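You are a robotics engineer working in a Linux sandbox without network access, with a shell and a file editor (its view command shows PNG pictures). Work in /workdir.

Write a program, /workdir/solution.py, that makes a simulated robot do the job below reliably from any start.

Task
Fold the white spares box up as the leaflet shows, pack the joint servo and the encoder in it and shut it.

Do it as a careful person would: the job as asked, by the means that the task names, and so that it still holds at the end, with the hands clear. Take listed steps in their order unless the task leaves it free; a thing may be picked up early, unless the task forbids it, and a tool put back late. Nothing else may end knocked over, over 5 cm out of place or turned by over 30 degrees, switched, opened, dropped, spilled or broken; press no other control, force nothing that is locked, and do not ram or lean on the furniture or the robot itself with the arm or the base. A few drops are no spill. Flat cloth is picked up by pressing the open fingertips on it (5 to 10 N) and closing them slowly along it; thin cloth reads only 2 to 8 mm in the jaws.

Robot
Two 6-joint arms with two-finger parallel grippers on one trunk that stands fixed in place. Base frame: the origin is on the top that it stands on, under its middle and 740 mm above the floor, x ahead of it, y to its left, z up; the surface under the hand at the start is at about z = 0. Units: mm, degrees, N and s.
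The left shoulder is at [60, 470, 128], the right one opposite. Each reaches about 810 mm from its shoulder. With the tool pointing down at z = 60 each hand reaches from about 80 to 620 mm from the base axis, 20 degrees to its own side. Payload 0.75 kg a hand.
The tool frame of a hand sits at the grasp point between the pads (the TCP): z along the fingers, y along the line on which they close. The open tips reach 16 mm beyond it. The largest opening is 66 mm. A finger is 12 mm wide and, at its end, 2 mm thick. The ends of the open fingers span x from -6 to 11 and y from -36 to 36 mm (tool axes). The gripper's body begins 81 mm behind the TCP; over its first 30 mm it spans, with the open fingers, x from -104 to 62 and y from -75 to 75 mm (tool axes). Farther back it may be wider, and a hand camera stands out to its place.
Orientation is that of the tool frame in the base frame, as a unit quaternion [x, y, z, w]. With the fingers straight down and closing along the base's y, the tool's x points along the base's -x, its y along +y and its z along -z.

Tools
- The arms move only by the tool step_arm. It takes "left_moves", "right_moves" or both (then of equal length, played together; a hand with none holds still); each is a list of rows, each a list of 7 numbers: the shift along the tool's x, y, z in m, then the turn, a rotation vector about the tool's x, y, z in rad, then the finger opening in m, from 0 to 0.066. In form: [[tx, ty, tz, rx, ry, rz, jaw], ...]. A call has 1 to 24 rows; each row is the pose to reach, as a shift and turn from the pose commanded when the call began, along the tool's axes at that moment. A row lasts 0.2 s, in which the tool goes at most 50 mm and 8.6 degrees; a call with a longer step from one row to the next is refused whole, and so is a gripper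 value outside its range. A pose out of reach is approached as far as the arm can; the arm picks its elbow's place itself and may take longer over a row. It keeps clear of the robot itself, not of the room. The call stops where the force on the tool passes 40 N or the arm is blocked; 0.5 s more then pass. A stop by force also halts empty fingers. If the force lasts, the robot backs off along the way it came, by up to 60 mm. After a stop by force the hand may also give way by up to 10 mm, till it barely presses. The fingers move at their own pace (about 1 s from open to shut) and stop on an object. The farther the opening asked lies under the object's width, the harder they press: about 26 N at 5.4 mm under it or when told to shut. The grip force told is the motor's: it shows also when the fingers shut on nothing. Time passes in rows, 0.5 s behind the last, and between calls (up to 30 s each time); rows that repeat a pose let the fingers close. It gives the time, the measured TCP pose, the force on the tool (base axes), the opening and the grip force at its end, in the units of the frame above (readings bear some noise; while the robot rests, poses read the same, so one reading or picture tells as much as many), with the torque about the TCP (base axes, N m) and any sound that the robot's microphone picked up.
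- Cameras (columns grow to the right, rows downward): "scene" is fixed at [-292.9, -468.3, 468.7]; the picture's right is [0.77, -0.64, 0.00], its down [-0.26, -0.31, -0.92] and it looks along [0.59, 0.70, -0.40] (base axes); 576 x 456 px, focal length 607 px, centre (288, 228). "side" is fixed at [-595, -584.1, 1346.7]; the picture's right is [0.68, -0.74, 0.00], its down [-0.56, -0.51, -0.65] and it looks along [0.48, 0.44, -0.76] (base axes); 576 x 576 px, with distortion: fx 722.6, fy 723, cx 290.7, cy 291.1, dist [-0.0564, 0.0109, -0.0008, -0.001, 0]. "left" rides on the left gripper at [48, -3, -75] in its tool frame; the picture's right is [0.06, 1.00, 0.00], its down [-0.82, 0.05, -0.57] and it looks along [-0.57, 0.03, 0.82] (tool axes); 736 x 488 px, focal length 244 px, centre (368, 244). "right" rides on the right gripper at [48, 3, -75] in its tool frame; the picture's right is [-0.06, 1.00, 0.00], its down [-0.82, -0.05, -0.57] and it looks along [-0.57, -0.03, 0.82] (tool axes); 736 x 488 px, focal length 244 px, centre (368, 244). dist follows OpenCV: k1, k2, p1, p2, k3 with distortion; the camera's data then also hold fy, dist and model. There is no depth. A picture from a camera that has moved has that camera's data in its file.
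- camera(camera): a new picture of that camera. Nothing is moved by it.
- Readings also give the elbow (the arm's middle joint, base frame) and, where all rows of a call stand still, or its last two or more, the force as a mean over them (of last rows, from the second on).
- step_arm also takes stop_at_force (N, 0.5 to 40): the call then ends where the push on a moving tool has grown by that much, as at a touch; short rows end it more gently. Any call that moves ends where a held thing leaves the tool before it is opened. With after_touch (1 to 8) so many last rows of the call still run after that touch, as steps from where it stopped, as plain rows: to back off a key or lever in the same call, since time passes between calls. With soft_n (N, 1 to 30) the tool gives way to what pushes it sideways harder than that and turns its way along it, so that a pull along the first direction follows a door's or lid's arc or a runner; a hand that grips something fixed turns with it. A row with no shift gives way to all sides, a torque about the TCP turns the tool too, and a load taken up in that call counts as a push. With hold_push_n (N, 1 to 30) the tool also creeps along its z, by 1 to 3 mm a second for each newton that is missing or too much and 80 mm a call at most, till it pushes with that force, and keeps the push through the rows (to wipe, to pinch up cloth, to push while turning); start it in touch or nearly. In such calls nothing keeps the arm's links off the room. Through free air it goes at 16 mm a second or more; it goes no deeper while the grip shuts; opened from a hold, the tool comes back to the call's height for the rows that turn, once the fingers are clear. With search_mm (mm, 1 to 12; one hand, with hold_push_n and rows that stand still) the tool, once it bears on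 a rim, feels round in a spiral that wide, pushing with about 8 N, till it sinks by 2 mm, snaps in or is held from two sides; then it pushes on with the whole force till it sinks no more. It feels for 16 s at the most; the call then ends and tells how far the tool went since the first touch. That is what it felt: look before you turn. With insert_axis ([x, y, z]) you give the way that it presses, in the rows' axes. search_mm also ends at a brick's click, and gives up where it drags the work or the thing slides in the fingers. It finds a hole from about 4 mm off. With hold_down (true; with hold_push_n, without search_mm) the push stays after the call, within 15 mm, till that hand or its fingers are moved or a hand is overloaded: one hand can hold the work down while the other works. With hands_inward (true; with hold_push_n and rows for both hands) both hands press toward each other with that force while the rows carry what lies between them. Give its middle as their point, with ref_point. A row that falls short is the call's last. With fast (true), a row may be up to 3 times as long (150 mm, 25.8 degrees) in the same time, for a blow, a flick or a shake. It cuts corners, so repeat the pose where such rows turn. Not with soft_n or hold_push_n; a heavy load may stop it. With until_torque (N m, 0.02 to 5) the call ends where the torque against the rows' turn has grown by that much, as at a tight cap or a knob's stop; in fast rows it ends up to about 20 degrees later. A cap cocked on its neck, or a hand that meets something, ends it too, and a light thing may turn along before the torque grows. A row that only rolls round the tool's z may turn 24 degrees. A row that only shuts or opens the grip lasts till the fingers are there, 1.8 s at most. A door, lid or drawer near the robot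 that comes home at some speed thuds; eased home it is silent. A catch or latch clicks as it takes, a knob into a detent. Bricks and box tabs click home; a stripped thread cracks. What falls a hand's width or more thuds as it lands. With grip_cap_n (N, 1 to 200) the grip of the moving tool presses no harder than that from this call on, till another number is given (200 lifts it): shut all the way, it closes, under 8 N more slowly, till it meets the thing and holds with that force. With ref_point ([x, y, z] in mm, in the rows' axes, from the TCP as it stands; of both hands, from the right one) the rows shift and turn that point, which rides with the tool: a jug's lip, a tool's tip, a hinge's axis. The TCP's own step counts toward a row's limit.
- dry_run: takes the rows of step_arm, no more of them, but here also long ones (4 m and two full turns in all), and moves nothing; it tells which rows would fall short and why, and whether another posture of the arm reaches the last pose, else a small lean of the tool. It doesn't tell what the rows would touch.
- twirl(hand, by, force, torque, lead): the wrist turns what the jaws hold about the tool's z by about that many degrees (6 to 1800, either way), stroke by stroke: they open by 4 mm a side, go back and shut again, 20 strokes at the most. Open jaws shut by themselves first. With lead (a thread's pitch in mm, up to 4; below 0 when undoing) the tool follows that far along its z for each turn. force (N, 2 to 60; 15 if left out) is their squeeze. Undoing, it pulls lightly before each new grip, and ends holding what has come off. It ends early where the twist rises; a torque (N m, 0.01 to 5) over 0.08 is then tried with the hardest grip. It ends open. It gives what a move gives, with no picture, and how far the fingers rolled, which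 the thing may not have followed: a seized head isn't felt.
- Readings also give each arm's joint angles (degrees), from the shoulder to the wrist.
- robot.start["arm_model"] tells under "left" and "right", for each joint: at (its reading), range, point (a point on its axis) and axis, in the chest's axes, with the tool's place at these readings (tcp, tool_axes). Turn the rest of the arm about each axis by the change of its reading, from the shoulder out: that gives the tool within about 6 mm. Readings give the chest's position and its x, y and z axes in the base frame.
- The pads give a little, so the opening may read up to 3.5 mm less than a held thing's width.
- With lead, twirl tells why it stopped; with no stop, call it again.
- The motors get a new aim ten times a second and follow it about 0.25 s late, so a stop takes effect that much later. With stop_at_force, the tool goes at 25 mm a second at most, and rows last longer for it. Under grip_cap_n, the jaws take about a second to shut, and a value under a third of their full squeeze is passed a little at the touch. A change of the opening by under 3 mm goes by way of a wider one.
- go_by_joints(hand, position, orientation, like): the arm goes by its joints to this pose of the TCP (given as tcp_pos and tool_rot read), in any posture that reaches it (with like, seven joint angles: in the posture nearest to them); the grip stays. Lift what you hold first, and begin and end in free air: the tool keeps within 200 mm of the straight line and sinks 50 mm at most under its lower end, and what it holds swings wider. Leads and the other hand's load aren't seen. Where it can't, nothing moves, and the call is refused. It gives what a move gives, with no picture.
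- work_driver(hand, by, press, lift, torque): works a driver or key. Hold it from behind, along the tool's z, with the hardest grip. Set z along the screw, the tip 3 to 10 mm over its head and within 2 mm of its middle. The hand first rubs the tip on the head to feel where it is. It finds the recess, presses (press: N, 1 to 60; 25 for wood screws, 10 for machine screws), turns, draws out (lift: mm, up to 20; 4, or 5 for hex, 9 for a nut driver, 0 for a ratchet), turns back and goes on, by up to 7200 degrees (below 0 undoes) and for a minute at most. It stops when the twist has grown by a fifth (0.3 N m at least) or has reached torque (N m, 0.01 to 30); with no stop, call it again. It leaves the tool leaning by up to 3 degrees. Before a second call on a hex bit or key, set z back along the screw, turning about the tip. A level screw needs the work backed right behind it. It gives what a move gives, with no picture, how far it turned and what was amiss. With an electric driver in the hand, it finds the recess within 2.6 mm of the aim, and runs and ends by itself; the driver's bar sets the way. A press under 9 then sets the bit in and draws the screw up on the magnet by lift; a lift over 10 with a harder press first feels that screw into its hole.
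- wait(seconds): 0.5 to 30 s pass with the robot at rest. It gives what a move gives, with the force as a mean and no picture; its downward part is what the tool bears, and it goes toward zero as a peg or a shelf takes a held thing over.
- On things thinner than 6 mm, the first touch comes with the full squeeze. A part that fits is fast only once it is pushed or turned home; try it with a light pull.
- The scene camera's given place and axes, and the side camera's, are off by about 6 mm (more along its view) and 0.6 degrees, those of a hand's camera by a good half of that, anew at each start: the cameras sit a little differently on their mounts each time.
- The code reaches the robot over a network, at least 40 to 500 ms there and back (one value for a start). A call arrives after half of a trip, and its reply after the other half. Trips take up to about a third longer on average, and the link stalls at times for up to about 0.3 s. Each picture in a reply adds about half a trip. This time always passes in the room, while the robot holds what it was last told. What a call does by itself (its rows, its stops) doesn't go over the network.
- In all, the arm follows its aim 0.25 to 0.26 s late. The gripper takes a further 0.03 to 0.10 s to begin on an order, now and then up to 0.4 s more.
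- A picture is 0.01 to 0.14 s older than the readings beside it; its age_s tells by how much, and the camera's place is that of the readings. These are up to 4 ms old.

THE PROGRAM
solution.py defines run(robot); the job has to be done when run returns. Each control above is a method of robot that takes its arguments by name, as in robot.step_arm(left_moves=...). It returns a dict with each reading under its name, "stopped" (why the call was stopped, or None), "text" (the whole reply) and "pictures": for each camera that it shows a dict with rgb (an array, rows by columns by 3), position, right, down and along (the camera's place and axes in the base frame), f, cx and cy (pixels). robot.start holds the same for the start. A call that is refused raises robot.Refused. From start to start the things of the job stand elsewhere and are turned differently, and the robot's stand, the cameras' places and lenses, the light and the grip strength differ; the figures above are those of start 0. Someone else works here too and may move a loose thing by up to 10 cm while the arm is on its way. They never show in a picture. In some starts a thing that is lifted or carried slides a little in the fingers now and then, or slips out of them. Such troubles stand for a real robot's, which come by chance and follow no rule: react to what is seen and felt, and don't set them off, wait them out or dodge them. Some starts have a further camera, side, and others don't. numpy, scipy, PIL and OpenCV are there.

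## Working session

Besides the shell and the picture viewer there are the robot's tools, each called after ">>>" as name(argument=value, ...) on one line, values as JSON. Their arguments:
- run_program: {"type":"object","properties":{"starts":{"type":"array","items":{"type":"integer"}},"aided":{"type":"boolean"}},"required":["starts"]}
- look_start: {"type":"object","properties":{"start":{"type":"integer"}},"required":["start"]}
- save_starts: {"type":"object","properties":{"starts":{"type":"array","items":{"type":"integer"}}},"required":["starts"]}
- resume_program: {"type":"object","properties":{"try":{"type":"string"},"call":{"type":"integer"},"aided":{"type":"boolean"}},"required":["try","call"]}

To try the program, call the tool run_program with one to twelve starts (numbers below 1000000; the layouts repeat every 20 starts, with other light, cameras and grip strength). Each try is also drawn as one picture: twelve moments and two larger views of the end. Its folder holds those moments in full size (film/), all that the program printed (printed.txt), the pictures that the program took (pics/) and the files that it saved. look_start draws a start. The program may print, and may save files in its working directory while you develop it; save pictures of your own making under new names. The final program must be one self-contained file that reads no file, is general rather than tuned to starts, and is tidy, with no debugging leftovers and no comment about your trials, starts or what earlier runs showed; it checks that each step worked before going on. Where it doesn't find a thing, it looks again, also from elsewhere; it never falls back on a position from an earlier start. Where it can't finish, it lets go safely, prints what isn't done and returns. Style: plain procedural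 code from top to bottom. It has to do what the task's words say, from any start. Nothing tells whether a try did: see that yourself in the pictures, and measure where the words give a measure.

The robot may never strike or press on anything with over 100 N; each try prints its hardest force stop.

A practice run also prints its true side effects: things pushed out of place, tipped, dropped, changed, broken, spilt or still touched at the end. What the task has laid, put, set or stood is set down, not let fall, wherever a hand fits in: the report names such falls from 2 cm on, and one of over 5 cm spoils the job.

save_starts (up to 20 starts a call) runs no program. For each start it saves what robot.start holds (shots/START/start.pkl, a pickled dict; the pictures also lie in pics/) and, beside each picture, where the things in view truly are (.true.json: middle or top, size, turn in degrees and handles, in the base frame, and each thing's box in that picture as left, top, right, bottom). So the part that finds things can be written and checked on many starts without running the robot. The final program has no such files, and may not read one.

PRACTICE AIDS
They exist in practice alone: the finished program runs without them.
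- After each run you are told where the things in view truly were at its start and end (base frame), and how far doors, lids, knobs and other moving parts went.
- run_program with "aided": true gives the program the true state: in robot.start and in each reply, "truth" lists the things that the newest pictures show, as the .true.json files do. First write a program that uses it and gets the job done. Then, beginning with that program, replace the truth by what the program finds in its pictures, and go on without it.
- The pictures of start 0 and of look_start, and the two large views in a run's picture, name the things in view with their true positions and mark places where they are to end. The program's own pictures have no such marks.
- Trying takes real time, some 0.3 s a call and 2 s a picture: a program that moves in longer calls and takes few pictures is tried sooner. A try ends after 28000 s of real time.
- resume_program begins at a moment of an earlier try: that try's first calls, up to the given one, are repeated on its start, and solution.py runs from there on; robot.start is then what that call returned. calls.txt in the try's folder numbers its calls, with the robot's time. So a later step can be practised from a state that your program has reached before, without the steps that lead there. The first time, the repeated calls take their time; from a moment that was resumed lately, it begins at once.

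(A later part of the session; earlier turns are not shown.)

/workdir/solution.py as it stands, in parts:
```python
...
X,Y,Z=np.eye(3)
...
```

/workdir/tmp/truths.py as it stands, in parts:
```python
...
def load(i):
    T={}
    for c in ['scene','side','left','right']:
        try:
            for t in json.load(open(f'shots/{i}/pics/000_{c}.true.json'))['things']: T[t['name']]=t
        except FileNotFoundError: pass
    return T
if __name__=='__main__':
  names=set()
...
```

View /workdir/tmp/m1.png

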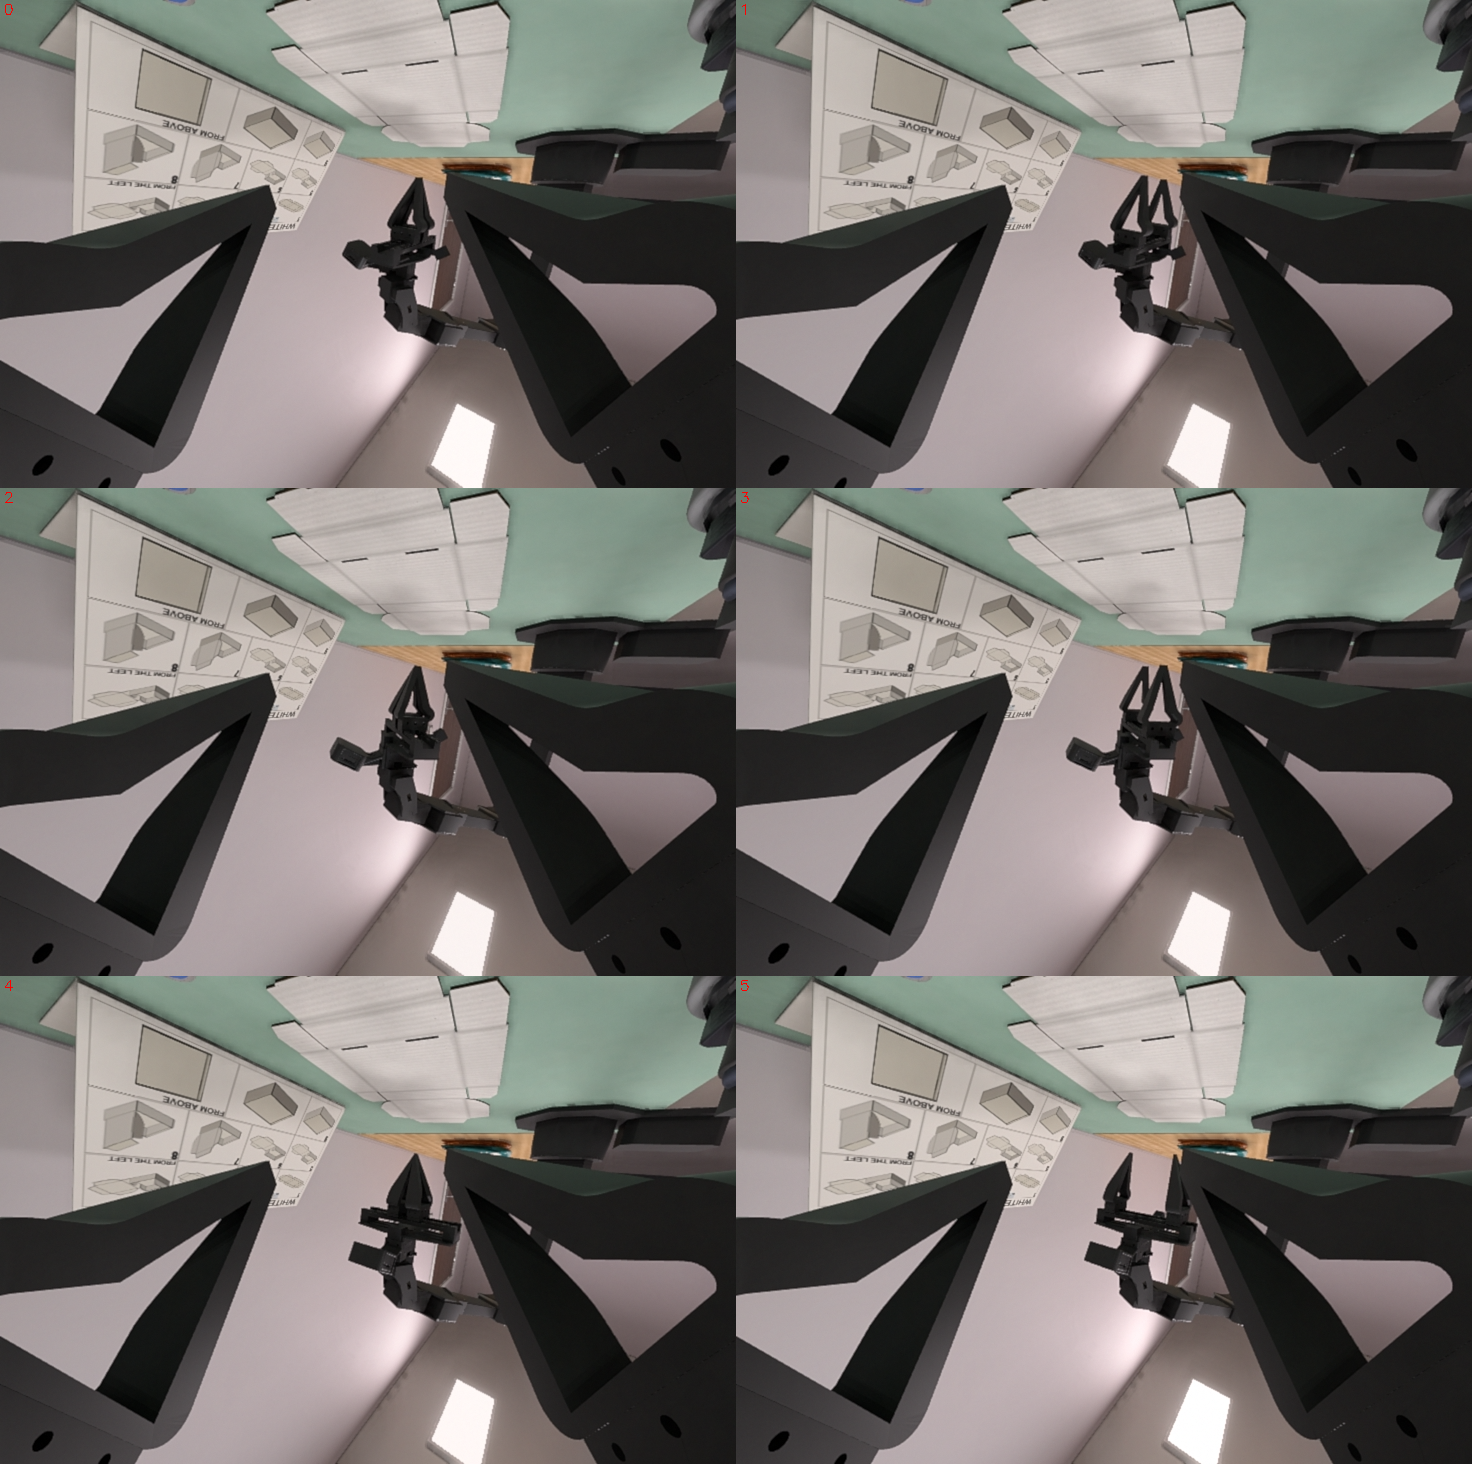

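View /workdir/tmp/m2.png

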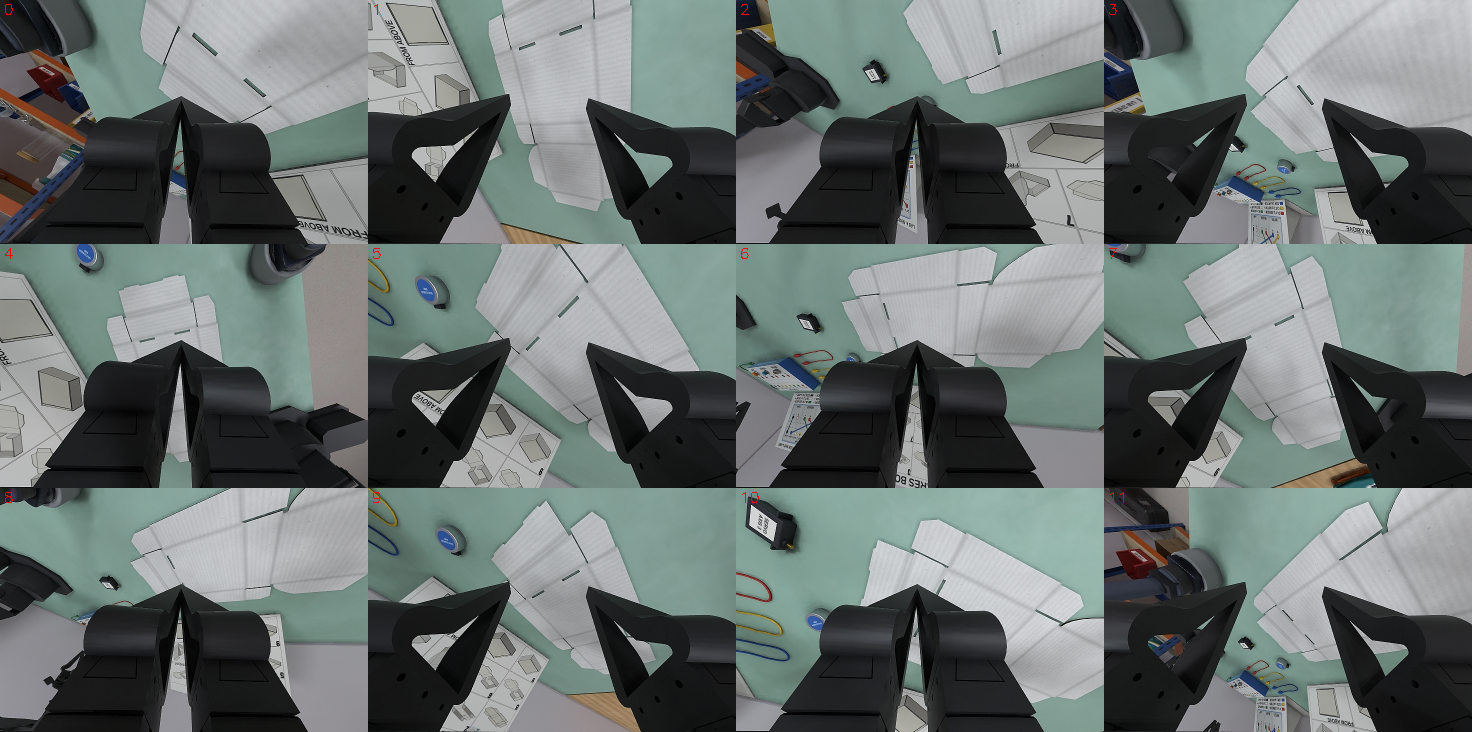

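```bash
cd /workdir; cat > tmp/kin.py <<'E'
import numpy as np
from scipy.spatial.transform import Rotation as Rot
def rv(v): return Rot.from_rotvec(v).as_matrix()
class Arm:
    def __init__(s,start,h):
        m=start['arm_model'][h]; idx=[0,1,3,4,5,6]
        c=np.array(start['chest position']); A=np.array(start['chest axes']).T
        s.at=np.array(m['at'])[idx]; s.ax=np.array(m['axis'])[idx]@A.T; s.ax/=np.linalg.norm(s.ax,axis=1)[:,None]
        s.pt=np.array(m['point'])[idx]@A.T+c; s.tcp=A@np.array(m['tcp'])+c; s.R=A@np.array(m['tool_axes']).T
        s.R=Rot.from_matrix(s.R).as_matrix(); s.range=np.array(m['range'])[idx]
    def fk(s,q,full=False):
        R=np.eye(3);t=np.zeros(3);axs=[];pts=[];Ts=[]
        for a,p,d in zip(s.ax,s.pt,np.radians(q-s.at)):
            axs.append(R@a);pts.append(R@p+t)
            Q=rv(a*d); t=t+R@(p-Q@p); R=R@Q; Ts.append((R,t))
        P=R@s.tcp+t
        if full: return P,R@s.R,np.array(axs),np.array(pts),Ts
        return P,R@s.R
    def ik(s,p,R,q):
        q=np.array(q,float)
        for it in range(50):
            P,Q,axs,pts,_=s.fk(q,True)
            e=np.r_[p-P,200*Rot.from_matrix(R@Q.T).as_rotvec()]
            if np.linalg.norm(e)<1e-3:break
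            J=np.c_[np.cross(axs,P-pts),200*axs].T
            dq=np.degrees(np.linalg.solve(J.T@J+25*np.eye(6),J.T@e)); q+=dq*min(1,25/abs(dq).max())
        return q
def joints(r,h): return np.array(r[h+'_joint angles'])[[0,1,3,4,5,6]]
def pose(r,h): return np.array(r[h+'_tcp_pos']),Rot.from_quat(r[h+'_tool_rot']).as_matrix()
E
python3 - <<'E'
import pickle,sys,numpy as np
sys.path.insert(0,'tmp')
from kin import *
np.set_printoptions(precision=2,suppress=True,linewidth=200)
for i in range(20):
    s=pickle.load(open(f'shots/{i}/start.pkl','rb'));o=''
    for h in('left','right'):
        p,R=pose(s,h);c=s['pictures'][h]
        o+=f"{(R.T@(c['position']-p)).round()} {(R.T@c['along']).round(2)} f{c['f']} {c['rgb'].shape[:2]} {c.get('dist','')}| "
    print(i,o,s['chest position'],s['arm_model']['left']['point'][0])
D=pickle.load(open('runs/003_start13/log.pkl','rb'));s=D['start']
for h in('left',):
    A=Arm(s,h);qp=joints(s,h)
    for e in D['log']:
        if e['kind']=='move' and e['h']==h:
            q=joints(e['r'],h);p,R=pose(e['r'],h);P,Q=A.fk(q)
            qc=A.ik(e['p'],e['R'],q); qm=A.ik(p,R,q)
            print(np.round(np.linalg.norm(P-p),1),(qc-qp).round(1),(qm-qc),(p-e['p']).round(1),e['r'][h+'_wrist_force']);qp=qc
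E
```

```text
0 [ 49.  -3. -75.] [-0.57  0.03  0.82] f244.2 (488, 736) | [ 49.   3. -75.] [-0.57 -0.04  0.82] f244.2 (488, 736) |  [0.1, 0.1, 127.8] [60.0, 470.0, -48.0]
1 [ 48.  -4. -74.] [-0.57  0.04  0.82] f244.2 (488, 736) | [ 48.   2. -75.] [-0.57 -0.04  0.82] f244.2 (488, 736) |  [0.1, 0.0, 128.0] [60.0, 470.0, -48.0]
2 [ 48.  -4. -75.] [-0.57  0.04  0.82] f244.2 (488, 736) | [ 49.   2. -75.] [-0.57 -0.03  0.82] f244.2 (488, 736) |  [0.0, 0.0, 127.9] [60.0, 470.0, -48.0]
3 [ 46.  -3. -75.] [-0.57  0.03  0.82] f244.2 (488, 736) | [ 47.   3. -75.] [-0.57 -0.03  0.82] f244.2 (488, 736) |  [0.1, 0.0, 128.1] [60.0, 470.0, -48.0]
4 [ 47.  -3. -75.] [-0.57  0.04  0.82] f244.2 (488, 736) | [ 47.   2. -74.] [-0.57 -0.03  0.82] f244.2 (488, 736) |  [-0.1, 0.0, 128.0] [60.0, 470.0, -48.0]
5 [ 47.  -3. -75.] [-0.57  0.03  0.82] f244.2 (488, 736) | [ 47.   3. -74.] [-0.57 -0.04  0.82] f244.2 (488, 736) |  [-0.1, 0.0, 128.1] [60.0, 470.0, -48.0]
6 [ 48.  -3. -75.] [-0.58  0.03  0.82] f244.2 (488, 736) | [ 49.   2. -74.] [-0.57 -0.03  0.82] f244.2 (488, 736) |  [0.0, -0.0, 128.0] [60.0, 470.0, -48.0]
7 [ 47.  -2. -75.] [-0.57  0.04  0.82] f244.2 (488, 736) | [ 47.   4. -74.] [-0.58 -0.03  0.82] f244.2 (488, 736) |  [0.0, 0.0, 128.1] [60.0, 470.0, -48.0]
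8 [ 49.  -4. -74.] [-0.57  0.04  0.82] f244.2 (488, 736) | [ 49.   3. -74.] [-0.57 -0.03  0.82] f244.2 (488, 736) |  [0.2, -0.0, 127.8] [60.0, 470.0, -48.0]
9 [ 49.  -4. -75.] [-0.58  0.03  0.82] f244.2 (488, 736) | [ 49.   3. -75.] [-0.58 -0.03  0.82] f244.2 (488, 736) |  [0.0, -0.1, 128.1] [60.0, 470.0, -48.0]
10 [ 48.  -4. -75.] [-0.58  0.03  0.82] f244.2 (488, 736) | [ 47.   2. -75.] [-0.57 -0.04  0.82] f244.2 (488, 736) |  [-0.1, 0.0, 128.2] [60.0, 470.0, -48.0]
11 [ 47.  -3. -75.] [-0.57  0.03  0.82] f244.2 (488, 736) | [ 47.   2. -74.] [-0.57 -0.04  0.82] f244.2 (488, 736) |  [-0.0, -0.2, 127.9] [60.0, 470.0, -48.0]
12 [ 48.  -4. -75.] [-0.57  0.03  0.82] f244.2 (488, 736) | [ 49.   2. -74.] [-0.57 -0.03  0.82] f244.2 (488, 736) |  [-0.1, 0.1, 127.8] [60.0, 470.0, -48.0]
13 [ 48.  -4. -75.] [-0.57  0.03  0.82] f244.2 (488, 736) | [ 49.   2. -74.] [-0.57 -0.03  0.82] f244.2 (488, 736) |  [0.0, -0.1, 128.0] [60.0, 470.0, -48.0]
14 [ 47.  -3. -75.] [-0.57  0.04  0.82] f244.2 (488, 736) | [ 47.   2. -75.] [-0.57 -0.03  0.82] f244.2 (488, 736) |  [-0.2, 0.1, 127.9] [60.0, 470.0, -48.0]
15 [ 47.  -4. -75.] [-0.57  0.04  0.82] f244.2 (488, 736) | [ 48.   2. -75.] [-0.57 -0.03  0.82] f244.2 (488, 736) |  [0.0, 0.1, 127.9] [60.0, 470.0, -48.0]
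16 [ 49.  -3. -75.] [-0.57  0.04  0.82] f244.2 (488, 736) | [ 49.   3. -74.] [-0.57 -0.03  0.82] f244.2 (488, 736) |  [-0.2, -0.0, 128.1] [60.0, 470.0, -48.0]
17 [ 48.  -3. -75.] [-0.57  0.04  0.82] f244.2 (488, 736) | [ 49.   3. -74.] [-0.57 -0.03  0.82] f244.2 (488, 736) |  [0.0, -0.1, 128.1] [60.0, 470.0, -48.0]
18 [ 48.  -4. -75.] [-0.57  0.04  0.82] f244.2 (488, 736) | [ 49.   3. -75.] [-0.57 -0.03  0.82] f244.2 (488, 736) |  [-0.1, -0.1, 128.1] [60.0, 470.0, -48.0]
19 [ 48.  -2. -75.] [-0.57  0.03  0.82] f244.2 (488, 736) | [ 48.   4. -74.] [-0.57 -0.04  0.82] f244.2 (488, 736) |  [-0.1, -0.0, 128.0] [60.0, 470.0, -48.0]
0.4 [ 11.5   0.4  25.1  28.1 -28.9 -71.1] [ 0.03 -0.97 -0.46 -0.98  0.67  0.95] [1.7 1.1 8.5] [-1.0, 0.7, 2.2]
0.4 [  6.4 -31.2  26.3 -33.4 -16.3 155.4] [ 0.17  0.74  0.53 -0.86 -0.57  0.73] [ 0.7  0.8 -6.9] [2.0, -1.1, -5.1]
0.3 [  -1.1   32.5  -45.7   20.1   21.5 -117. ] [-0.05 -0.84  0.91 -0.33 -0.48  0.22] [0.1 3.  1.9] [-5.7, 11.5, -4.1]
0.7 [  1.8 -11.8  32.8   2.2 -13.9 -11. ] [ 0.04  1.03 -0.35 -0.71  0.04  0.31] [ 1.8 -0.  -5.9] [3.0, -8.7, -1.5]
0.3 [ -4.5  -1.  -21.7  -1.7  22.7 122. ] [ 0.34  0.4   0.78 -0.42 -0.57 -0.23] [-1.2  0.1 -7.5] [-2.2, 2.2, -5.6]
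0.2 [  5.3   3.5  14.7 -13.8 -21.  -28.2] [-0.   -0.72 -0.13 -0.3   0.08  0.26] [ 1.1 -0.2  6. ] [1.5, 0.6, 3.0]
0.3 [ -7.4 -25.6  10.5   2.5  14.5 -58.5] [ 0.37  0.37  0.33 -0.37 -0.9   0.57] [ 0.6 -2.2 -3.4] [4.0, -8.5, 2.5]
0.3 [  6.8  32.8 -27.6   3.    8.5  80.4] [ 0.01 -0.75  0.47 -0.58 -0.23  0.06] [1.  2.3 3. ] [-5.2, 9.4, -3.2]
0.2 [  8.1 -41.8  41.1 -13.3 -25.  -76.6] [ 0.57  0.18 -0.09 -1.02  0.29  1.44] [-0.1  0.1 -0.5] [3.7, -7.2, 3.4]
0.5 [  6.2  42.5 -42.8  -6.5  19.6  82.4] [ 0.28 -0.47  0.4  -0.58 -0.01  0.1 ] [-0.7  1.4  2.1] [-2.4, 11.1, -1.6]
0.7 [-10.9   3.9   2.   22.6  -1.  -47.5] [ 0.14 -0.66  0.28 -0.72 -0.53  0.43] [1.5 0.  3.4] [-2.3, 7.1, -0.2]
0.2 [-18.4 -31.3  36.8  13.5  -1.9 -92.2] [ 0.21  0.63 -0.28 -0.33 -0.23  0.23] [ 1.4 -1.3 -2.2] [6.7, -6.7, 1.1]
0.4 [-5.2  3.7 -6.7  0.2  6.8 41.2] [ 0.15 -0.77  0.25 -0.28 -0.06 -0.44] [-1.1  1.2  2.3] [-6.7, 4.0, -3.6]
0.5 [  9.   19.  -31.8  -6.9   5.1  24.8] [-0.36 -0.56  0.31  0.16 -0.16 -0.55] [1.1 2.  2.7] [-7.1, 9.2, -3.9]
0.4 [  6.6 -11.1  14.8  -8.6   3.3  69.7] [ 0.08  0.85 -0.16 -0.17 -0.55 -0.33] [ 1.8 -2.6 -4.6] [6.0, -7.6, 0.6]
0.4 [-26.7   1.6  20.1  25.  -20.  -55.3] [-0.18 -0.68 -0.4   0.16  0.06 -0.34] [ 2.8 -1.   5.7] [-0.7, 0.3, 2.9]
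0.3 [ 33.4 -26.    0.6 -35.2   5.2  48.5] [-0.04  0.54  0.61 -0.18 -0.53 -0.05] [ 0.6  0.4 -5.8] [1.7, -1.2, -5.6]
0.4 [-23.3  25.5  -9.9  20.2   4.9 -70.8] [ 0.03 -0.91  0.57 -0.18 -0.24  0.12] [-1.3  1.8  2.4] [-6.2, 5.5, -2.7]
0.3 [ 34.4 -20.4  14.1 -30.1 -21.7 -22.8] [ 0.23  0.7  -0.2  -0.48  0.26  0.49] [ 0.3 -0.7 -2.7] [2.7, -8.2, 0.8]
0.2 [-14.1  11.7 -18.5  10.1   2.2 -13.2] [ 0.4  -0.67  0.26 -0.84  0.11  0.64] [-1.4  1.8  3. ] [-4.1, 6.9, -4.3]
0.3 [  9.3  10.5 -16.3  -3.3  24.7  76.5] [ 0.17 -0.81  0.59 -0.51 -0.1  -0.04] [-0.4  2.9  2.6] [-2.9, 9.9, -5.0]
0.8 [-12.2  14.5  -0.   16.8 -17.7 -56. ] [ 0.   -0.65  0.07 -0.39  0.67  0.41] [-0.5  2.7  4.4] [-6.0, 8.1, -0.8]
0.4 [  7.1  -7.2   6.6 -11.5   8.6  41.5] [ 0.1   0.83  0.12 -0.31 -0.58  0.08] [ 0.8 -1.  -6.5] [3.7, -8.9, -2.1]
0.5 [-0.3  0.2 -0.2 -0.   0.1 -0.3] [ 0.4   0.72  0.25 -0.41 -0.4   0.53] [-1.4 -0.6 -6.4] [2.1, -4.6, -2.8]
0.2 [-0.3  0.2 -0.2 -0.   0.1 -0.3] [ 0.42  0.54  0.47 -0.41 -0.44  0.55] [-1.9  0.2 -6.2] [0.9, -1.6, -4.6]
0.3 [-0.3  0.2 -0.2 -0.   0.1 -0.3] [ 0.37  0.3   0.79 -0.36 -0.62  0.48] [-2.1  1.1 -6.1] [-1.1, 0.9, -3.8]
0.4 [-0.3  0.2 -0.2 -0.   0.1 -0.3] [ 0.38  0.23  0.73 -0.37 -0.49  0.49] [-2.2  1.2 -5.3] [-2.6, 4.6, -4.6]
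0.5 [-0.3  0.2 -0.2 -0.   0.1 -0.3] [ 0.3  -0.02  0.97 -0.42 -0.64  0.42] [-1.8  2.1 -4.7] [-2.7, 4.4, -4.9]
0.7 [-0.2  0.2 -0.2 -0.   0.1 -0.2] [ 0.3  -0.13  0.84 -0.48 -0.56  0.56] [-1.5  1.8 -3.3] [-3.2, 6.3, -4.0]
0.4 [-0.2  0.2 -0.2 -0.   0.1 -0.2] [ 0.37 -0.22  0.82 -0.43 -0.54  0.62] [-2.1  1.4 -2.5] [-3.8, 6.5, -5.1]
0.6 [-0.2  0.2 -0.2 -0.   0.1 -0.2] [ 0.3  -0.4   0.71 -0.27 -0.57  0.49] [-1.8  0.8 -0.7] [-4.6, 7.5, -3.3]
0.3 [ 0.2 -0.2  0.2  0.  -0.1  0.2] [ 0.04 -0.22  0.43 -0.27 -0.47  0.24] [ 0.3  0.7 -0.6] [-1.0, 1.9, -0.2]
0.4 [ 0.2 -0.2  0.2  0.  -0.1  0.2] [-0.06 -0.08  0.21 -0.27 -0.39  0.02] [ 1.3  0.3 -0.5] [2.3, -3.0, 1.3]
0.1 [ 0.2 -0.2  0.2  0.  -0.1  0.2] [ 0.02  0.06  0.05 -0.27 -0.37  0.1 ] [ 1.1 -0.6 -0.7] [2.1, -5.2, 0.9]
0.5 [ 0.3 -0.2  0.2  0.  -0.1  0.3] [-0.01  0.18 -0.08 -0.32 -0.25  0.08] [ 1.6 -0.6 -0.9] [3.5, -6.1, 2.8]
0.7 [ 0.3 -0.2  0.2  0.  -0.1  0.3] [-0.03  0.34 -0.2  -0.33 -0.28 -0.05] [ 2.  -1.2 -1.4] [3.6, -6.4, 1.8]
0.1 [ 0.3 -0.2  0.2  0.  -0.1  0.3] [ 0.08  0.51 -0.3  -0.32 -0.09  0.06] [ 1.2 -1.4 -2.1] [4.1, -7.4, 2.2]
0.4 [ 0.3 -0.2  0.2  0.  -0.1  0.3] [ 0.03  0.71 -0.41 -0.42  0.02  0.04] [ 1.9 -1.2 -3. ] [4.6, -7.8, 1.3]
0.4 [ 0.3 -0.2  0.2  0.  -0.1  0.3] [ 0.05  0.74 -0.15 -0.36 -0.11  0.16] [ 1.2 -0.6 -4.5] [4.2, -8.4, 2.1]
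0.6 [-0.1 -0.3  0.5 -0.  -0.1 -0.1] [ 0.25  1.02 -0.34 -0.46  0.01  0.39] [ 0.4 -1.5 -5.5] [5.0, -10.5, 1.1]
0.1 [-0.1 -0.3  0.5 -0.  -0.1 -0.1] [ 0.33  1.24 -0.34 -0.45  0.03  0.47] [-0.2 -1.6 -7.1] [5.2, -11.5, 0.2]
0.4 [-0.1 -0.3  0.5 -0.  -0.1 -0.1] [ 0.31  1.23 -0.27 -0.45 -0.02  0.57] [-0.1 -1.4 -7.3] [5.2, -11.9, 1.3]
0.4 [-0.1 -0.3  0.5 -0.  -0.1 -0.1] [ 0.32  1.11 -0.15 -0.46 -0.02  0.47] [-0.4 -0.9 -7. ] [4.3, -12.3, 0.8]
0.2 [-0.1 -0.3  0.5 -0.  -0.1 -0.1] [ 0.32  1.21 -0.31 -0.46  0.03  0.46] [-0.1 -1.4 -6.9] [4.7, -11.1, 1.6]
0.3 [-0.1 -0.3  0.4 -0.  -0.1 -0.1] [ 0.46  1.24 -0.23 -0.46 -0.08  0.61] [-1.  -1.8 -7.5] [4.9, -11.1, 0.8]
0.3 [-0.1 -0.3  0.4 -0.  -0.1 -0.1] [ 0.4   1.31 -0.35 -0.46 -0.03  0.55] [-0.4 -2.  -7.3] [4.8, -11.4, 0.5]
0.4 [-0.1 -0.3  0.4 -0.  -0.1 -0.1] [ 0.31  1.01 -0.12 -0.41 -0.06  0.44] [-0.4 -0.9 -6.3] [4.3, -10.6, 0.8]
0.4 [ 0.1  0.3 -0.4  0.   0.1  0.1] [ 0.18  0.66  0.33 -0.41 -0.17  0.31] [-0.4  1.2 -6.2] [0.8, -1.3, -3.1]
0.6 [ 0.1  0.3 -0.4  0.   0.1  0.1] [ 0.08  0.35  0.71 -0.41 -0.23  0.21] [-0.5  3.  -5.9] [-1.6, 3.1, -4.3]
0.5 [ 0.1  0.3 -0.4  0.   0.1  0.1] [ 0.08 -0.01  0.82 -0.48 -0.39  0.12] [-0.3  3.  -4. ] [-2.0, 4.9, -3.8]
0.4 [ 0.1  0.3 -0.5  0.   0.1  0.1] [ 0.1  -0.31  0.65 -0.38 -0.39  0.1 ] [-0.3  2.  -1.1] [-2.5, 7.9, -4.1]
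0.3 [ 0.1  0.3 -0.5  0.   0.1  0.1] [ 0.04 -0.64  0.52 -0.34 -0.54  0.03] [0.5 1.  1.9] [-3.0, 9.3, -2.9]
0.2 [ 0.1  0.3 -0.5  0.   0.1  0.1] [ 0.16 -0.85  0.54 -0.45 -0.39  0.3 ] [-0.2  1.3  3.3] [-3.3, 10.8, -3.0]
0.2 [ 0.1  0.3 -0.5  0.   0.1  0.1] [ 0.09 -0.88  0.62 -0.45 -0.44  0.22] [0.2 1.7 3.1] [-4.3, 9.8, -2.5]
0.5 [ 0.1  0.3 -0.5  0.   0.1  0.1] [ 0.09 -0.83  0.67 -0.35 -0.5   0.2 ] [-0.2  1.6  2.5] [-4.2, 10.1, -3.2]
0.4 [ 0.  -0.1 -0.2 -0.   0.4  0. ] [ 0.15 -0.78  0.68 -0.35 -0.56  0.25] [-0.5  1.3  2.1] [-4.4, 9.2, -3.9]
0.7 [ 0.  -0.1 -0.2 -0.   0.4  0. ] [ 0.15 -0.63  0.65 -0.4  -0.57  0.27] [-0.3  1.2  1.2] [-3.9, 9.2, -3.5]
1.0 [-0.  -0.1 -0.2 -0.   0.4  0. ] [ 0.15 -0.46  0.75 -0.39 -0.58  0.26] [-0.5  1.6 -0.5] [-3.2, 8.2, -3.3]
0.7 [ 0.  -0.1 -0.2 -0.   0.4  0. ] [ 0.15 -0.33  0.53 -0.43 -0.39  0.27] [-0.2  1.3 -0.3] [-3.2, 7.0, -3.3]
0.4 [-0.  -0.1 -0.3 -0.   0.4  0. ] [ 0.13 -0.23  0.74 -0.37 -0.55  0.23] [-0.4  1.7 -2.1] [-2.0, 5.7, -4.4]
0.4 [ 0.  -0.1 -0.3 -0.   0.4  0. ] [ 0.2  -0.11  0.65 -0.42 -0.47  0.31] [-0.6  1.4 -2.5] [-2.2, 6.8, -4.0]
0.4 [-0.  -0.1 -0.3 -0.   0.4  0. ] [ 0.25 -0.01  0.81 -0.52 -0.52  0.39] [-0.9  1.9 -4. ] [-2.3, 6.2, -4.3]
0.4 [-0.  -0.1 -0.3 -0.   0.4  0. ] [ 0.18  0.05  0.9  -0.41 -0.63  0.29] [-0.8  2.  -4.9] [-1.9, 4.8, -4.5]
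0.2 [ 0.   0.1  0.3  0.  -0.4 -0. ] [ 0.23 -0.06  0.62 -0.52 -0.29  0.36] [-0.7  1.9 -2.7] [-0.9, 3.8, -2.3]
0.3 [ 0.   0.1  0.3  0.  -0.4 -0. ] [ 0.24 -0.13  0.24 -0.47  0.06  0.37] [-0.7  1.2 -0.3] [0.4, -0.1, 0.0]
0.6 [ 0.   0.1  0.3  0.  -0.4 -0. ] [ 0.2  -0.26  0.03 -0.37  0.19  0.3 ] [-0.5  0.7  1.7] [0.2, -0.8, 1.3]
0.3 [-0.   0.1  0.3  0.  -0.4 -0. ] [ 0.16 -0.37 -0.09 -0.39 -0.09  0.26] [ 0.5 -0.6  3.1] [2.9, -3.5, 3.7]
0.4 [ 0.   0.1  0.2  0.  -0.4 -0. ] [ 0.23 -0.45 -0.26 -0.5   0.11  0.37] [ 0.4 -0.8  4.5] [1.5, -3.6, 3.6]
0.4 [-0.   0.1  0.2  0.  -0.4 -0. ] [ 0.21 -0.56 -0.1  -0.45 -0.04  0.34] [ 0.3 -0.6  4.5] [1.8, -4.1, 3.3]
0.6 [-0.   0.1  0.2  0.  -0.4 -0. ] [ 0.17 -0.64 -0.22 -0.41  0.06  0.29] [ 0.5 -0.8  5.7] [1.4, -3.6, 4.0]
0.3 [ 0.   0.1  0.2  0.  -0.4 -0. ] [ 0.2  -0.77 -0.28 -0.42 -0.01  0.32] [ 0.6 -1.4  6.9] [1.6, -1.9, 3.9]
0.3 [-35.1 -27.4  10.7  -0.   16.7 -35.1] [-0.27  0.45  0.96  0.3  -0.66 -0.16] [-0.2  0.4 -7.2] [0.6, -0.4, -6.7]
0.4 [ 30.5  23.7  -7.5   0.  -16.1  30.5] [ 0.06 -1.03  0.93 -0.15 -0.11 -0.01] [-2.   3.8  2.3] [-3.1, 6.9, -1.5]
0.2 [ 0.  0. -0. -0.  0.  0.] [ 0.05 -0.99  0.83 -0.15 -0.06 -0.02] [-1.8  3.6  2.5] [-1.7, 1.5, -1.1]
0.4 [  0.   0.  -0.  -0.   0. -45.] [ 0.12 -0.86  0.62 -0.37 -0.21  0.31] [-0.8  2.3  2.7] [-4.2, 6.3, -0.8]
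0.4 [ 0.  0. -0. -0.  0.  0.] [ 0.14 -0.83  0.56 -0.37 -0.18  0.21] [-0.8  2.1  2.8] [0.9, -0.7, 0.0]
0.7 [  0.  -0.   0.  -0.  -0. -45.] [ 0.13 -0.79  0.47 -0.4  -0.17  0.65] [-0.5  1.8  3. ] [-1.8, 4.0, -0.6]
0.4 [0. 0. 0. 0. 0. 0.] [ 0.11 -0.75  0.36 -0.4  -0.09  0.62] [-0.2  1.6  3.3] [0.3, 1.3, -1.0]
```

```bash
cd /workdir; cat > tmp/mos.py <<'E'
import pickle,sys,cv2,numpy as np
sys.path.insert(0,'tmp')
from kin import *
from scipy.optimize import least_squares
from scipy.ndimage import map_coordinates
np.set_printoptions(precision=2,suppress=True,linewidth=200)
D=pickle.load(open('runs/003_start13/log.pkl','rb'));s=D['start']
views=[];last={}
for e in D['log']:
    if e['kind']=='move': last=e
    else: views.append((e['c'],e['r']['pictures'][e['c']],last))
views=views[:44]
a=np.radians(-9);RB=rv([0,0,a]);oB=np.array([282.5,137.7,0])
def campose(c):
    R=np.array([c['right'],c['down'],c['along']]).T; R=Rot.from_matrix(R).as_matrix()
    return RB.T@(c['position']-oB),RB.T@R
def proj(P,p,R,c):
    Q=(P-p)@R; z=np.maximum(Q[:,2],1); return np.c_[c['cx']+c['f']*Q[:,0]/z-.5,c['cy']+c['f']*Q[:,1]/z-.5],Q[:,2]
half=[(0,-187.5),(70,-187.5),(73,-139),(76,-132),(76,-83),(78,-83),(78,-135),(108,-135),(124,-120),(124,-80),(126,-80),(126,77),(124,77),(124,115),(108,128),(78,128),(76,128),(71,130),(85,140),(100,160),(110,190),(110,260),(71,279),(70,282),(65,321),(0,321)]
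def outline(half):
    H=np.array(half,float);return np.r_[H,(H*[-1,1])[::-1]]
def samples(O,step=4):
    P=[];N=[]
    for a,b in zip(O[:-1],O[1:]):
        L=np.linalg.norm(b-a)
        if L<8: continue
        n=int(L//step);d=(b-a)/L
        for t in (np.arange(n)+.5)/n: P.append(a+(b-a)*t);N.append([d[1],-d[0]])
    P=np.array(P);N=np.array(N);return np.c_[P,np.full(len(P),3.)],np.c_[N,np.zeros(len(N))]
def fit(c,p,R,P,N,ranges=(30,20,12,8,4,3,2)):
    img=cv2.GaussianBlur(c['rgb'].astype(np.float32),(0,0),0.7)
    W=img[...,0]; dark=cv2.dilate((img.max(2)<60).astype(np.uint8),np.ones((3,3)))
    dark=cv2.dilate(cv2.morphologyEx(dark,cv2.MORPH_OPEN,np.ones((13,13))),np.ones((7,7)))
    for rg in ranges:
        uv,z=proj(P,p,R,c);uv2,_=proj(P+N*.5,p,R,c);uv3,_=proj(P+np.cross(N,[0,0,1])*.5,p,R,c)
        t=uv3-uv;t/=np.linalg.norm(t,axis=1)[:,None]+1e-9;n=np.c_[t[:,1],-t[:,0]];n*=np.sign((n*(uv2-uv)).sum(1))[:,None]
        ok=(z>20)&(uv[:,0]>3)&(uv[:,0]<732)&(uv[:,1]>3)&(uv[:,1]<484)
        k=np.arange(-rg-1,rg+1.01,.5);S=uv[:,None]+n[:,None]*k[None,:,None]
        prof=map_coordinates(W,[S[...,1],S[...,0]],order=1,mode='nearest');g=prof[:,:-2]-prof[:,2:]
        dk=map_coordinates(dark,[S[...,1],S[...,0]],order=0,mode='nearest')[:,1:-1];g[dk>0]=0
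        j=np.clip(g.argmax(1),1,g.shape[1]-2);i=np.arange(len(j));ok&=g[i,j]>10
        off=k[1:-1][j]+.25*(g[i,j-1]-g[i,j+1])/np.minimum(g[i,j-1]-2*g[i,j]+g[i,j+1],-1e-3)*(g[i,j]>=np.maximum(g[i,j-1],g[i,j+1]))
        tgt=uv+n*off[:,None]
        def res(x):
            u,_=proj(P[ok],p+x[:3],rv(x[3:]/200)@R,c);return np.r_[((u-tgt[ok])*n[ok]).sum(1),x*0.02]
        o=least_squares(res,np.zeros(6),loss='cauchy',f_scale=max(.5,rg/5));x=o.x
        p=p+x[:3];R=rv(x[3:]/200)@R
    r=o.fun[:-6]
    return p,R,ok.sum(),np.median(abs(r)),dark
def mosaic(poses,out,sc=3):
    xs=np.arange(-140,140,1/sc);ys=np.arange(-205,335,1/sc);X,Y=np.meshgrid(xs,ys,indexing='ij');G=np.c_[X.ravel(),Y.ravel(),np.full(X.size,3.)]
    acc=np.zeros(X.shape+(3,));ws=np.zeros(X.shape)
    for (h,c,_),(p,R,n,m,dark) in zip(views,poses):
        if n<60 or m>.6: continue
        uv,z=proj(G,p,R,c);uv=uv.astype(np.float32).reshape(X.shape+(2,))
        im=cv2.remap(c['rgb'],uv[...,0],uv[...,1],cv2.INTER_CUBIC);w=cv2.remap((1-dark).astype(np.float32),uv[...,0],uv[...,1],cv2.INTER_LINEAR)
        d=np.linalg.norm(G-p,axis=1);w=w*((z>20)*(p[2]/d)**4*(150/np.maximum(z,20))**4).reshape(X.shape)
        acc+=im*w[...,None];ws+=w
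    M=(acc/(ws[...,None]+1e-9)).astype(np.uint8)[...,::-1].copy()
    cv2.imwrite(out,M);return M
if __name__=='__main__':
    P,N=samples(outline(half));poses=[]
    for h,c,_ in views:
        p0,R0=campose(c);f=fit(c,p0,R0,P,N);poses.append(f)
    print([(f[2],round(f[3],2)) for f in poses])
    pickle.dump(poses,open('tmp/poses.pkl','wb'))
    M=mosaic(poses,'tmp/mos.png')
    for y in range(-200,335,20): cv2.line(M,(int((y+205)*3),0),(int((y+205)*3),8),(0,0,255));cv2.putText(M,str(y),(int((y+205)*3)-10,20),0,.35,(0,0,255))
    for x in range(-120,140,20): cv2.line(M,(0,int((x+140)*3)),(8,int((x+140)*3)),(0,0,255));cv2.putText(M,str(x),(10,int((x+140)*3)+4),0,.35,(0,0,255))
    cv2.imwrite('tmp/m1.png',M)
E
python3 tmp/mos.py | sed 's/np.int64//g;s/np.float64//g'
```

```text
[((100), (0.19)), ((196), (0.39)), ((124), (0.27)), ((140), (0.44)), ((165), (0.33)), ((185), (0.27)), ((210), (0.34)), ((217), (0.57)), ((199), (0.38)), ((261), (0.34)), ((159), (0.23)), ((223), (0.62)), ((178), (1.18)), ((229), (0.41)), ((132), (0.14)), ((139), (0.25)), ((149), (0.2)), ((207), (0.42)), ((159), (0.49)), ((169), (0.35)), ((224), (0.44)), ((98), (0.37)), ((83), (0.45)), ((186), (0.45)), ((111), (0.25)), ((254), (0.43)), ((124), (0.45)), ((227), (0.8)), ((158), (0.48)), ((225), (0.35)), ((170), (0.51)), ((184), (0.44)), ((191), (0.41)), ((122), (0.28)), ((146), (0.13)), ((241), (0.2)), ((251), (0.51)), ((289), (0.43)), ((172), (0.35)), ((232), (0.35)), ((202), (0.48)), ((147), (0.18)), ((123), (0.26)), ((148), (0.15))]
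```

View /workdir/tmp/m1.png

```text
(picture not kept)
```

```bash
cd /workdir; cat > tmp/mos2.py <<'E'
from mos import *
import mos
# chains of half outline (x>0), card on the left when walking
chains=[[(0,-185),(23,-185),(25,-188),(56,-188),(58,-185),(70,-185),(73,-139)],
 [(76.3,-132),(76.3,-84)],
 [(78,-80),(78,-137),(113,-137),(124,-117),(124,-80)],[(126,-79),(126,76)],[(124,77),(124,113),(113,133),(79.5,133),(79.5,77)],
 [(76.3,81),(76.3,128)],
 [(72,134),(81,138.5),(91,147),(101,160),(111,178),(111,260),(72,274)],[(66,282),(52,321.5),(0,321.5)],
 [(23,-78),(23,-74),(58,-74),(58,-78),(23,-78)]]
segs=[]
for c in chains:
    c=np.array(c,float)
    for a,b in zip(c[:-1],c[1:]):
        if np.linalg.norm(b-a)>3.9: segs.append([a,b])
segs=np.array(segs)
def samp(segs,step=3):
    P=[];N=[];I=[];T=[]
    for i,(a,b) in enumerate(segs):
        L=np.linalg.norm(b-a);n=max(1,int((L-2)//step));d=(b-a)/L
        for t in ((np.arange(n)+.5)/n*(L-2)+1)/L:
            for m in (1,-1): P.append((a+(b-a)*t)*[m,1]);N.append([d[1]*m,-d[0]]);I.append(i);T.append(t)
    P=np.array(P);N=np.array(N);return np.c_[P,np.full(len(P),3.)],np.c_[N,np.zeros(len(N))],np.array(I),np.array(T)
poses=pickle.load(open('tmp/poses.pkl','rb'))
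def offsets(c,p,R,P,N,dark,rg,line=False):
    W=cv2.GaussianBlur(c['rgb'][...,0].astype(np.float32),(0,0),0.7)
    k=np.arange(-rg,rg+.01,.1);G=(P[:,None]+N[:,None]*k[None,:,None]).reshape(-1,3);uv,z=proj(G,p,R,c)
    pr=map_coordinates(W,[uv[:,1],uv[:,0]],order=3,mode='constant',cval=np.nan).reshape(len(P),-1)
    dk=map_coordinates(dark,[uv[:,1],uv[:,0]],order=0,cval=1).reshape(len(P),-1).max(1)
    uv=uv.reshape(len(P),-1,2);res=np.linalg.norm(uv[:,0]-uv[:,-1],axis=1)/(2*rg)
    g=-pr[:,2:-2] if line else pr[:,:-4]-pr[:,4:]
    ok=(dk==0)&(z.reshape(len(P),-1).min(1)>20)&np.isfinite(g).all(1)&(res>.8)
    g=np.nan_to_num(g);j=g.argmax(1);ok&=(j>0)&(j<g.shape[1]-1)
    if not line: ok&=g.max(1)>4
    return k[2:-2][j],ok
for it in range(7):
    P,N,I,T=samp(segs);O=[]
    for v,(h,c,_) in enumerate(views):
        p,R=poses[v][:2]
        if it==0 or poses[v][3]>.3: 
            f1=fit(c,*campose(c),P,N);f2=fit(c,p,R,P,N,(8,4,3,2));f=min(f1,f2,key=lambda f:f[3]/f[2])
        else: f=fit(c,p,R,P,N,(3,2))
        poses[v]=f
        if f[3]<.5:
            o,ok=offsets(c,f[0],f[1],P,N,f[4],3);O.append(np.c_[I,T,o][ok])
    O=np.concatenate(O)
    for i,(a,b) in enumerate(segs):
        o=O[O[:,0]==i];d=(b-a)/np.linalg.norm(b-a);n=np.array([d[1],-d[0]])
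        if len(o)<10: continue
        if min(abs(d))<1e-6: segs[i]+=n*np.median(o[:,2])
        else:
            x=least_squares(lambda x:x[0]*(1-o[:,1])+x[1]*o[:,1]-o[:,2],[0,0],loss='cauchy',f_scale=.3).x
            segs[i,0]+=n*x[0];segs[i,1]+=n*x[1]
    print(it,np.median([f[3] for f in poses]),max(f[3] for f in poses))
for sg in segs: print(sg.ravel().round(1))
# creases
for name,a,b in [('side',(76.5,-70),(76.5,70)),('front',(5,-83.1),(20,-83.1)),('top1',(5,-132.1),(60,-132.1)),('top2',(5,-139.1),(60,-139.1)),('back',(5,80.1),(70,80.1)),('lid',(5,128.8),(65,128.8)),('flap',(5,281.7),(60,281.7)),('wing',(71,145),(71,265)),('fear',(85,-79.7),(120,-79.7)),('bear',(85,76.7),(120,76.7))]:
    P,N,I,T=samp(np.array([[a,b]],float));O=[]
    for (h,c,_),f in zip(views,poses):
        if f[3]<.3: o,ok=offsets(c,f[0],f[1],P,N,f[4],3,True);O+=list(o[ok])
    print(name,N[0],len(O),np.median(O) if O else None)
pickle.dump(poses,open('tmp/poses2.pkl','wb'));pickle.dump(segs,open('tmp/segs.pkl','wb'))
M=mosaic(poses,'tmp/mos.png')
for y in range(-200,335,20): cv2.line(M,(int((y+205)*3),0),(int((y+205)*3),8),(0,0,255));cv2.putText(M,str(y),(int((y+205)*3)-10,20),0,.35,(0,0,255))
for x in range(-120,140,20): cv2.line(M,(0,int((x+140)*3)),(8,int((x+140)*3)),(0,0,255));cv2.putText(M,str(x),(10,int((x+140)*3)+4),0,.35,(0,0,255))
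cv2.imwrite('tmp/m1.png',M)
E
time PYTHONPATH=tmp python3 tmp/mos2.py
```

```text
Traceback (most recent call last):
  File "/workdir/tmp/mos2.py", line 1, in <module>
    from mos import *
  File "/workdir/tmp/mos.py", line 1, in <module>
    import pickle,sys,cv2,numpy as np
ModuleNotFoundError: No module named 'cv2'

real	0m0.102s
user	0m0.065s
sys	0m0.026s
```

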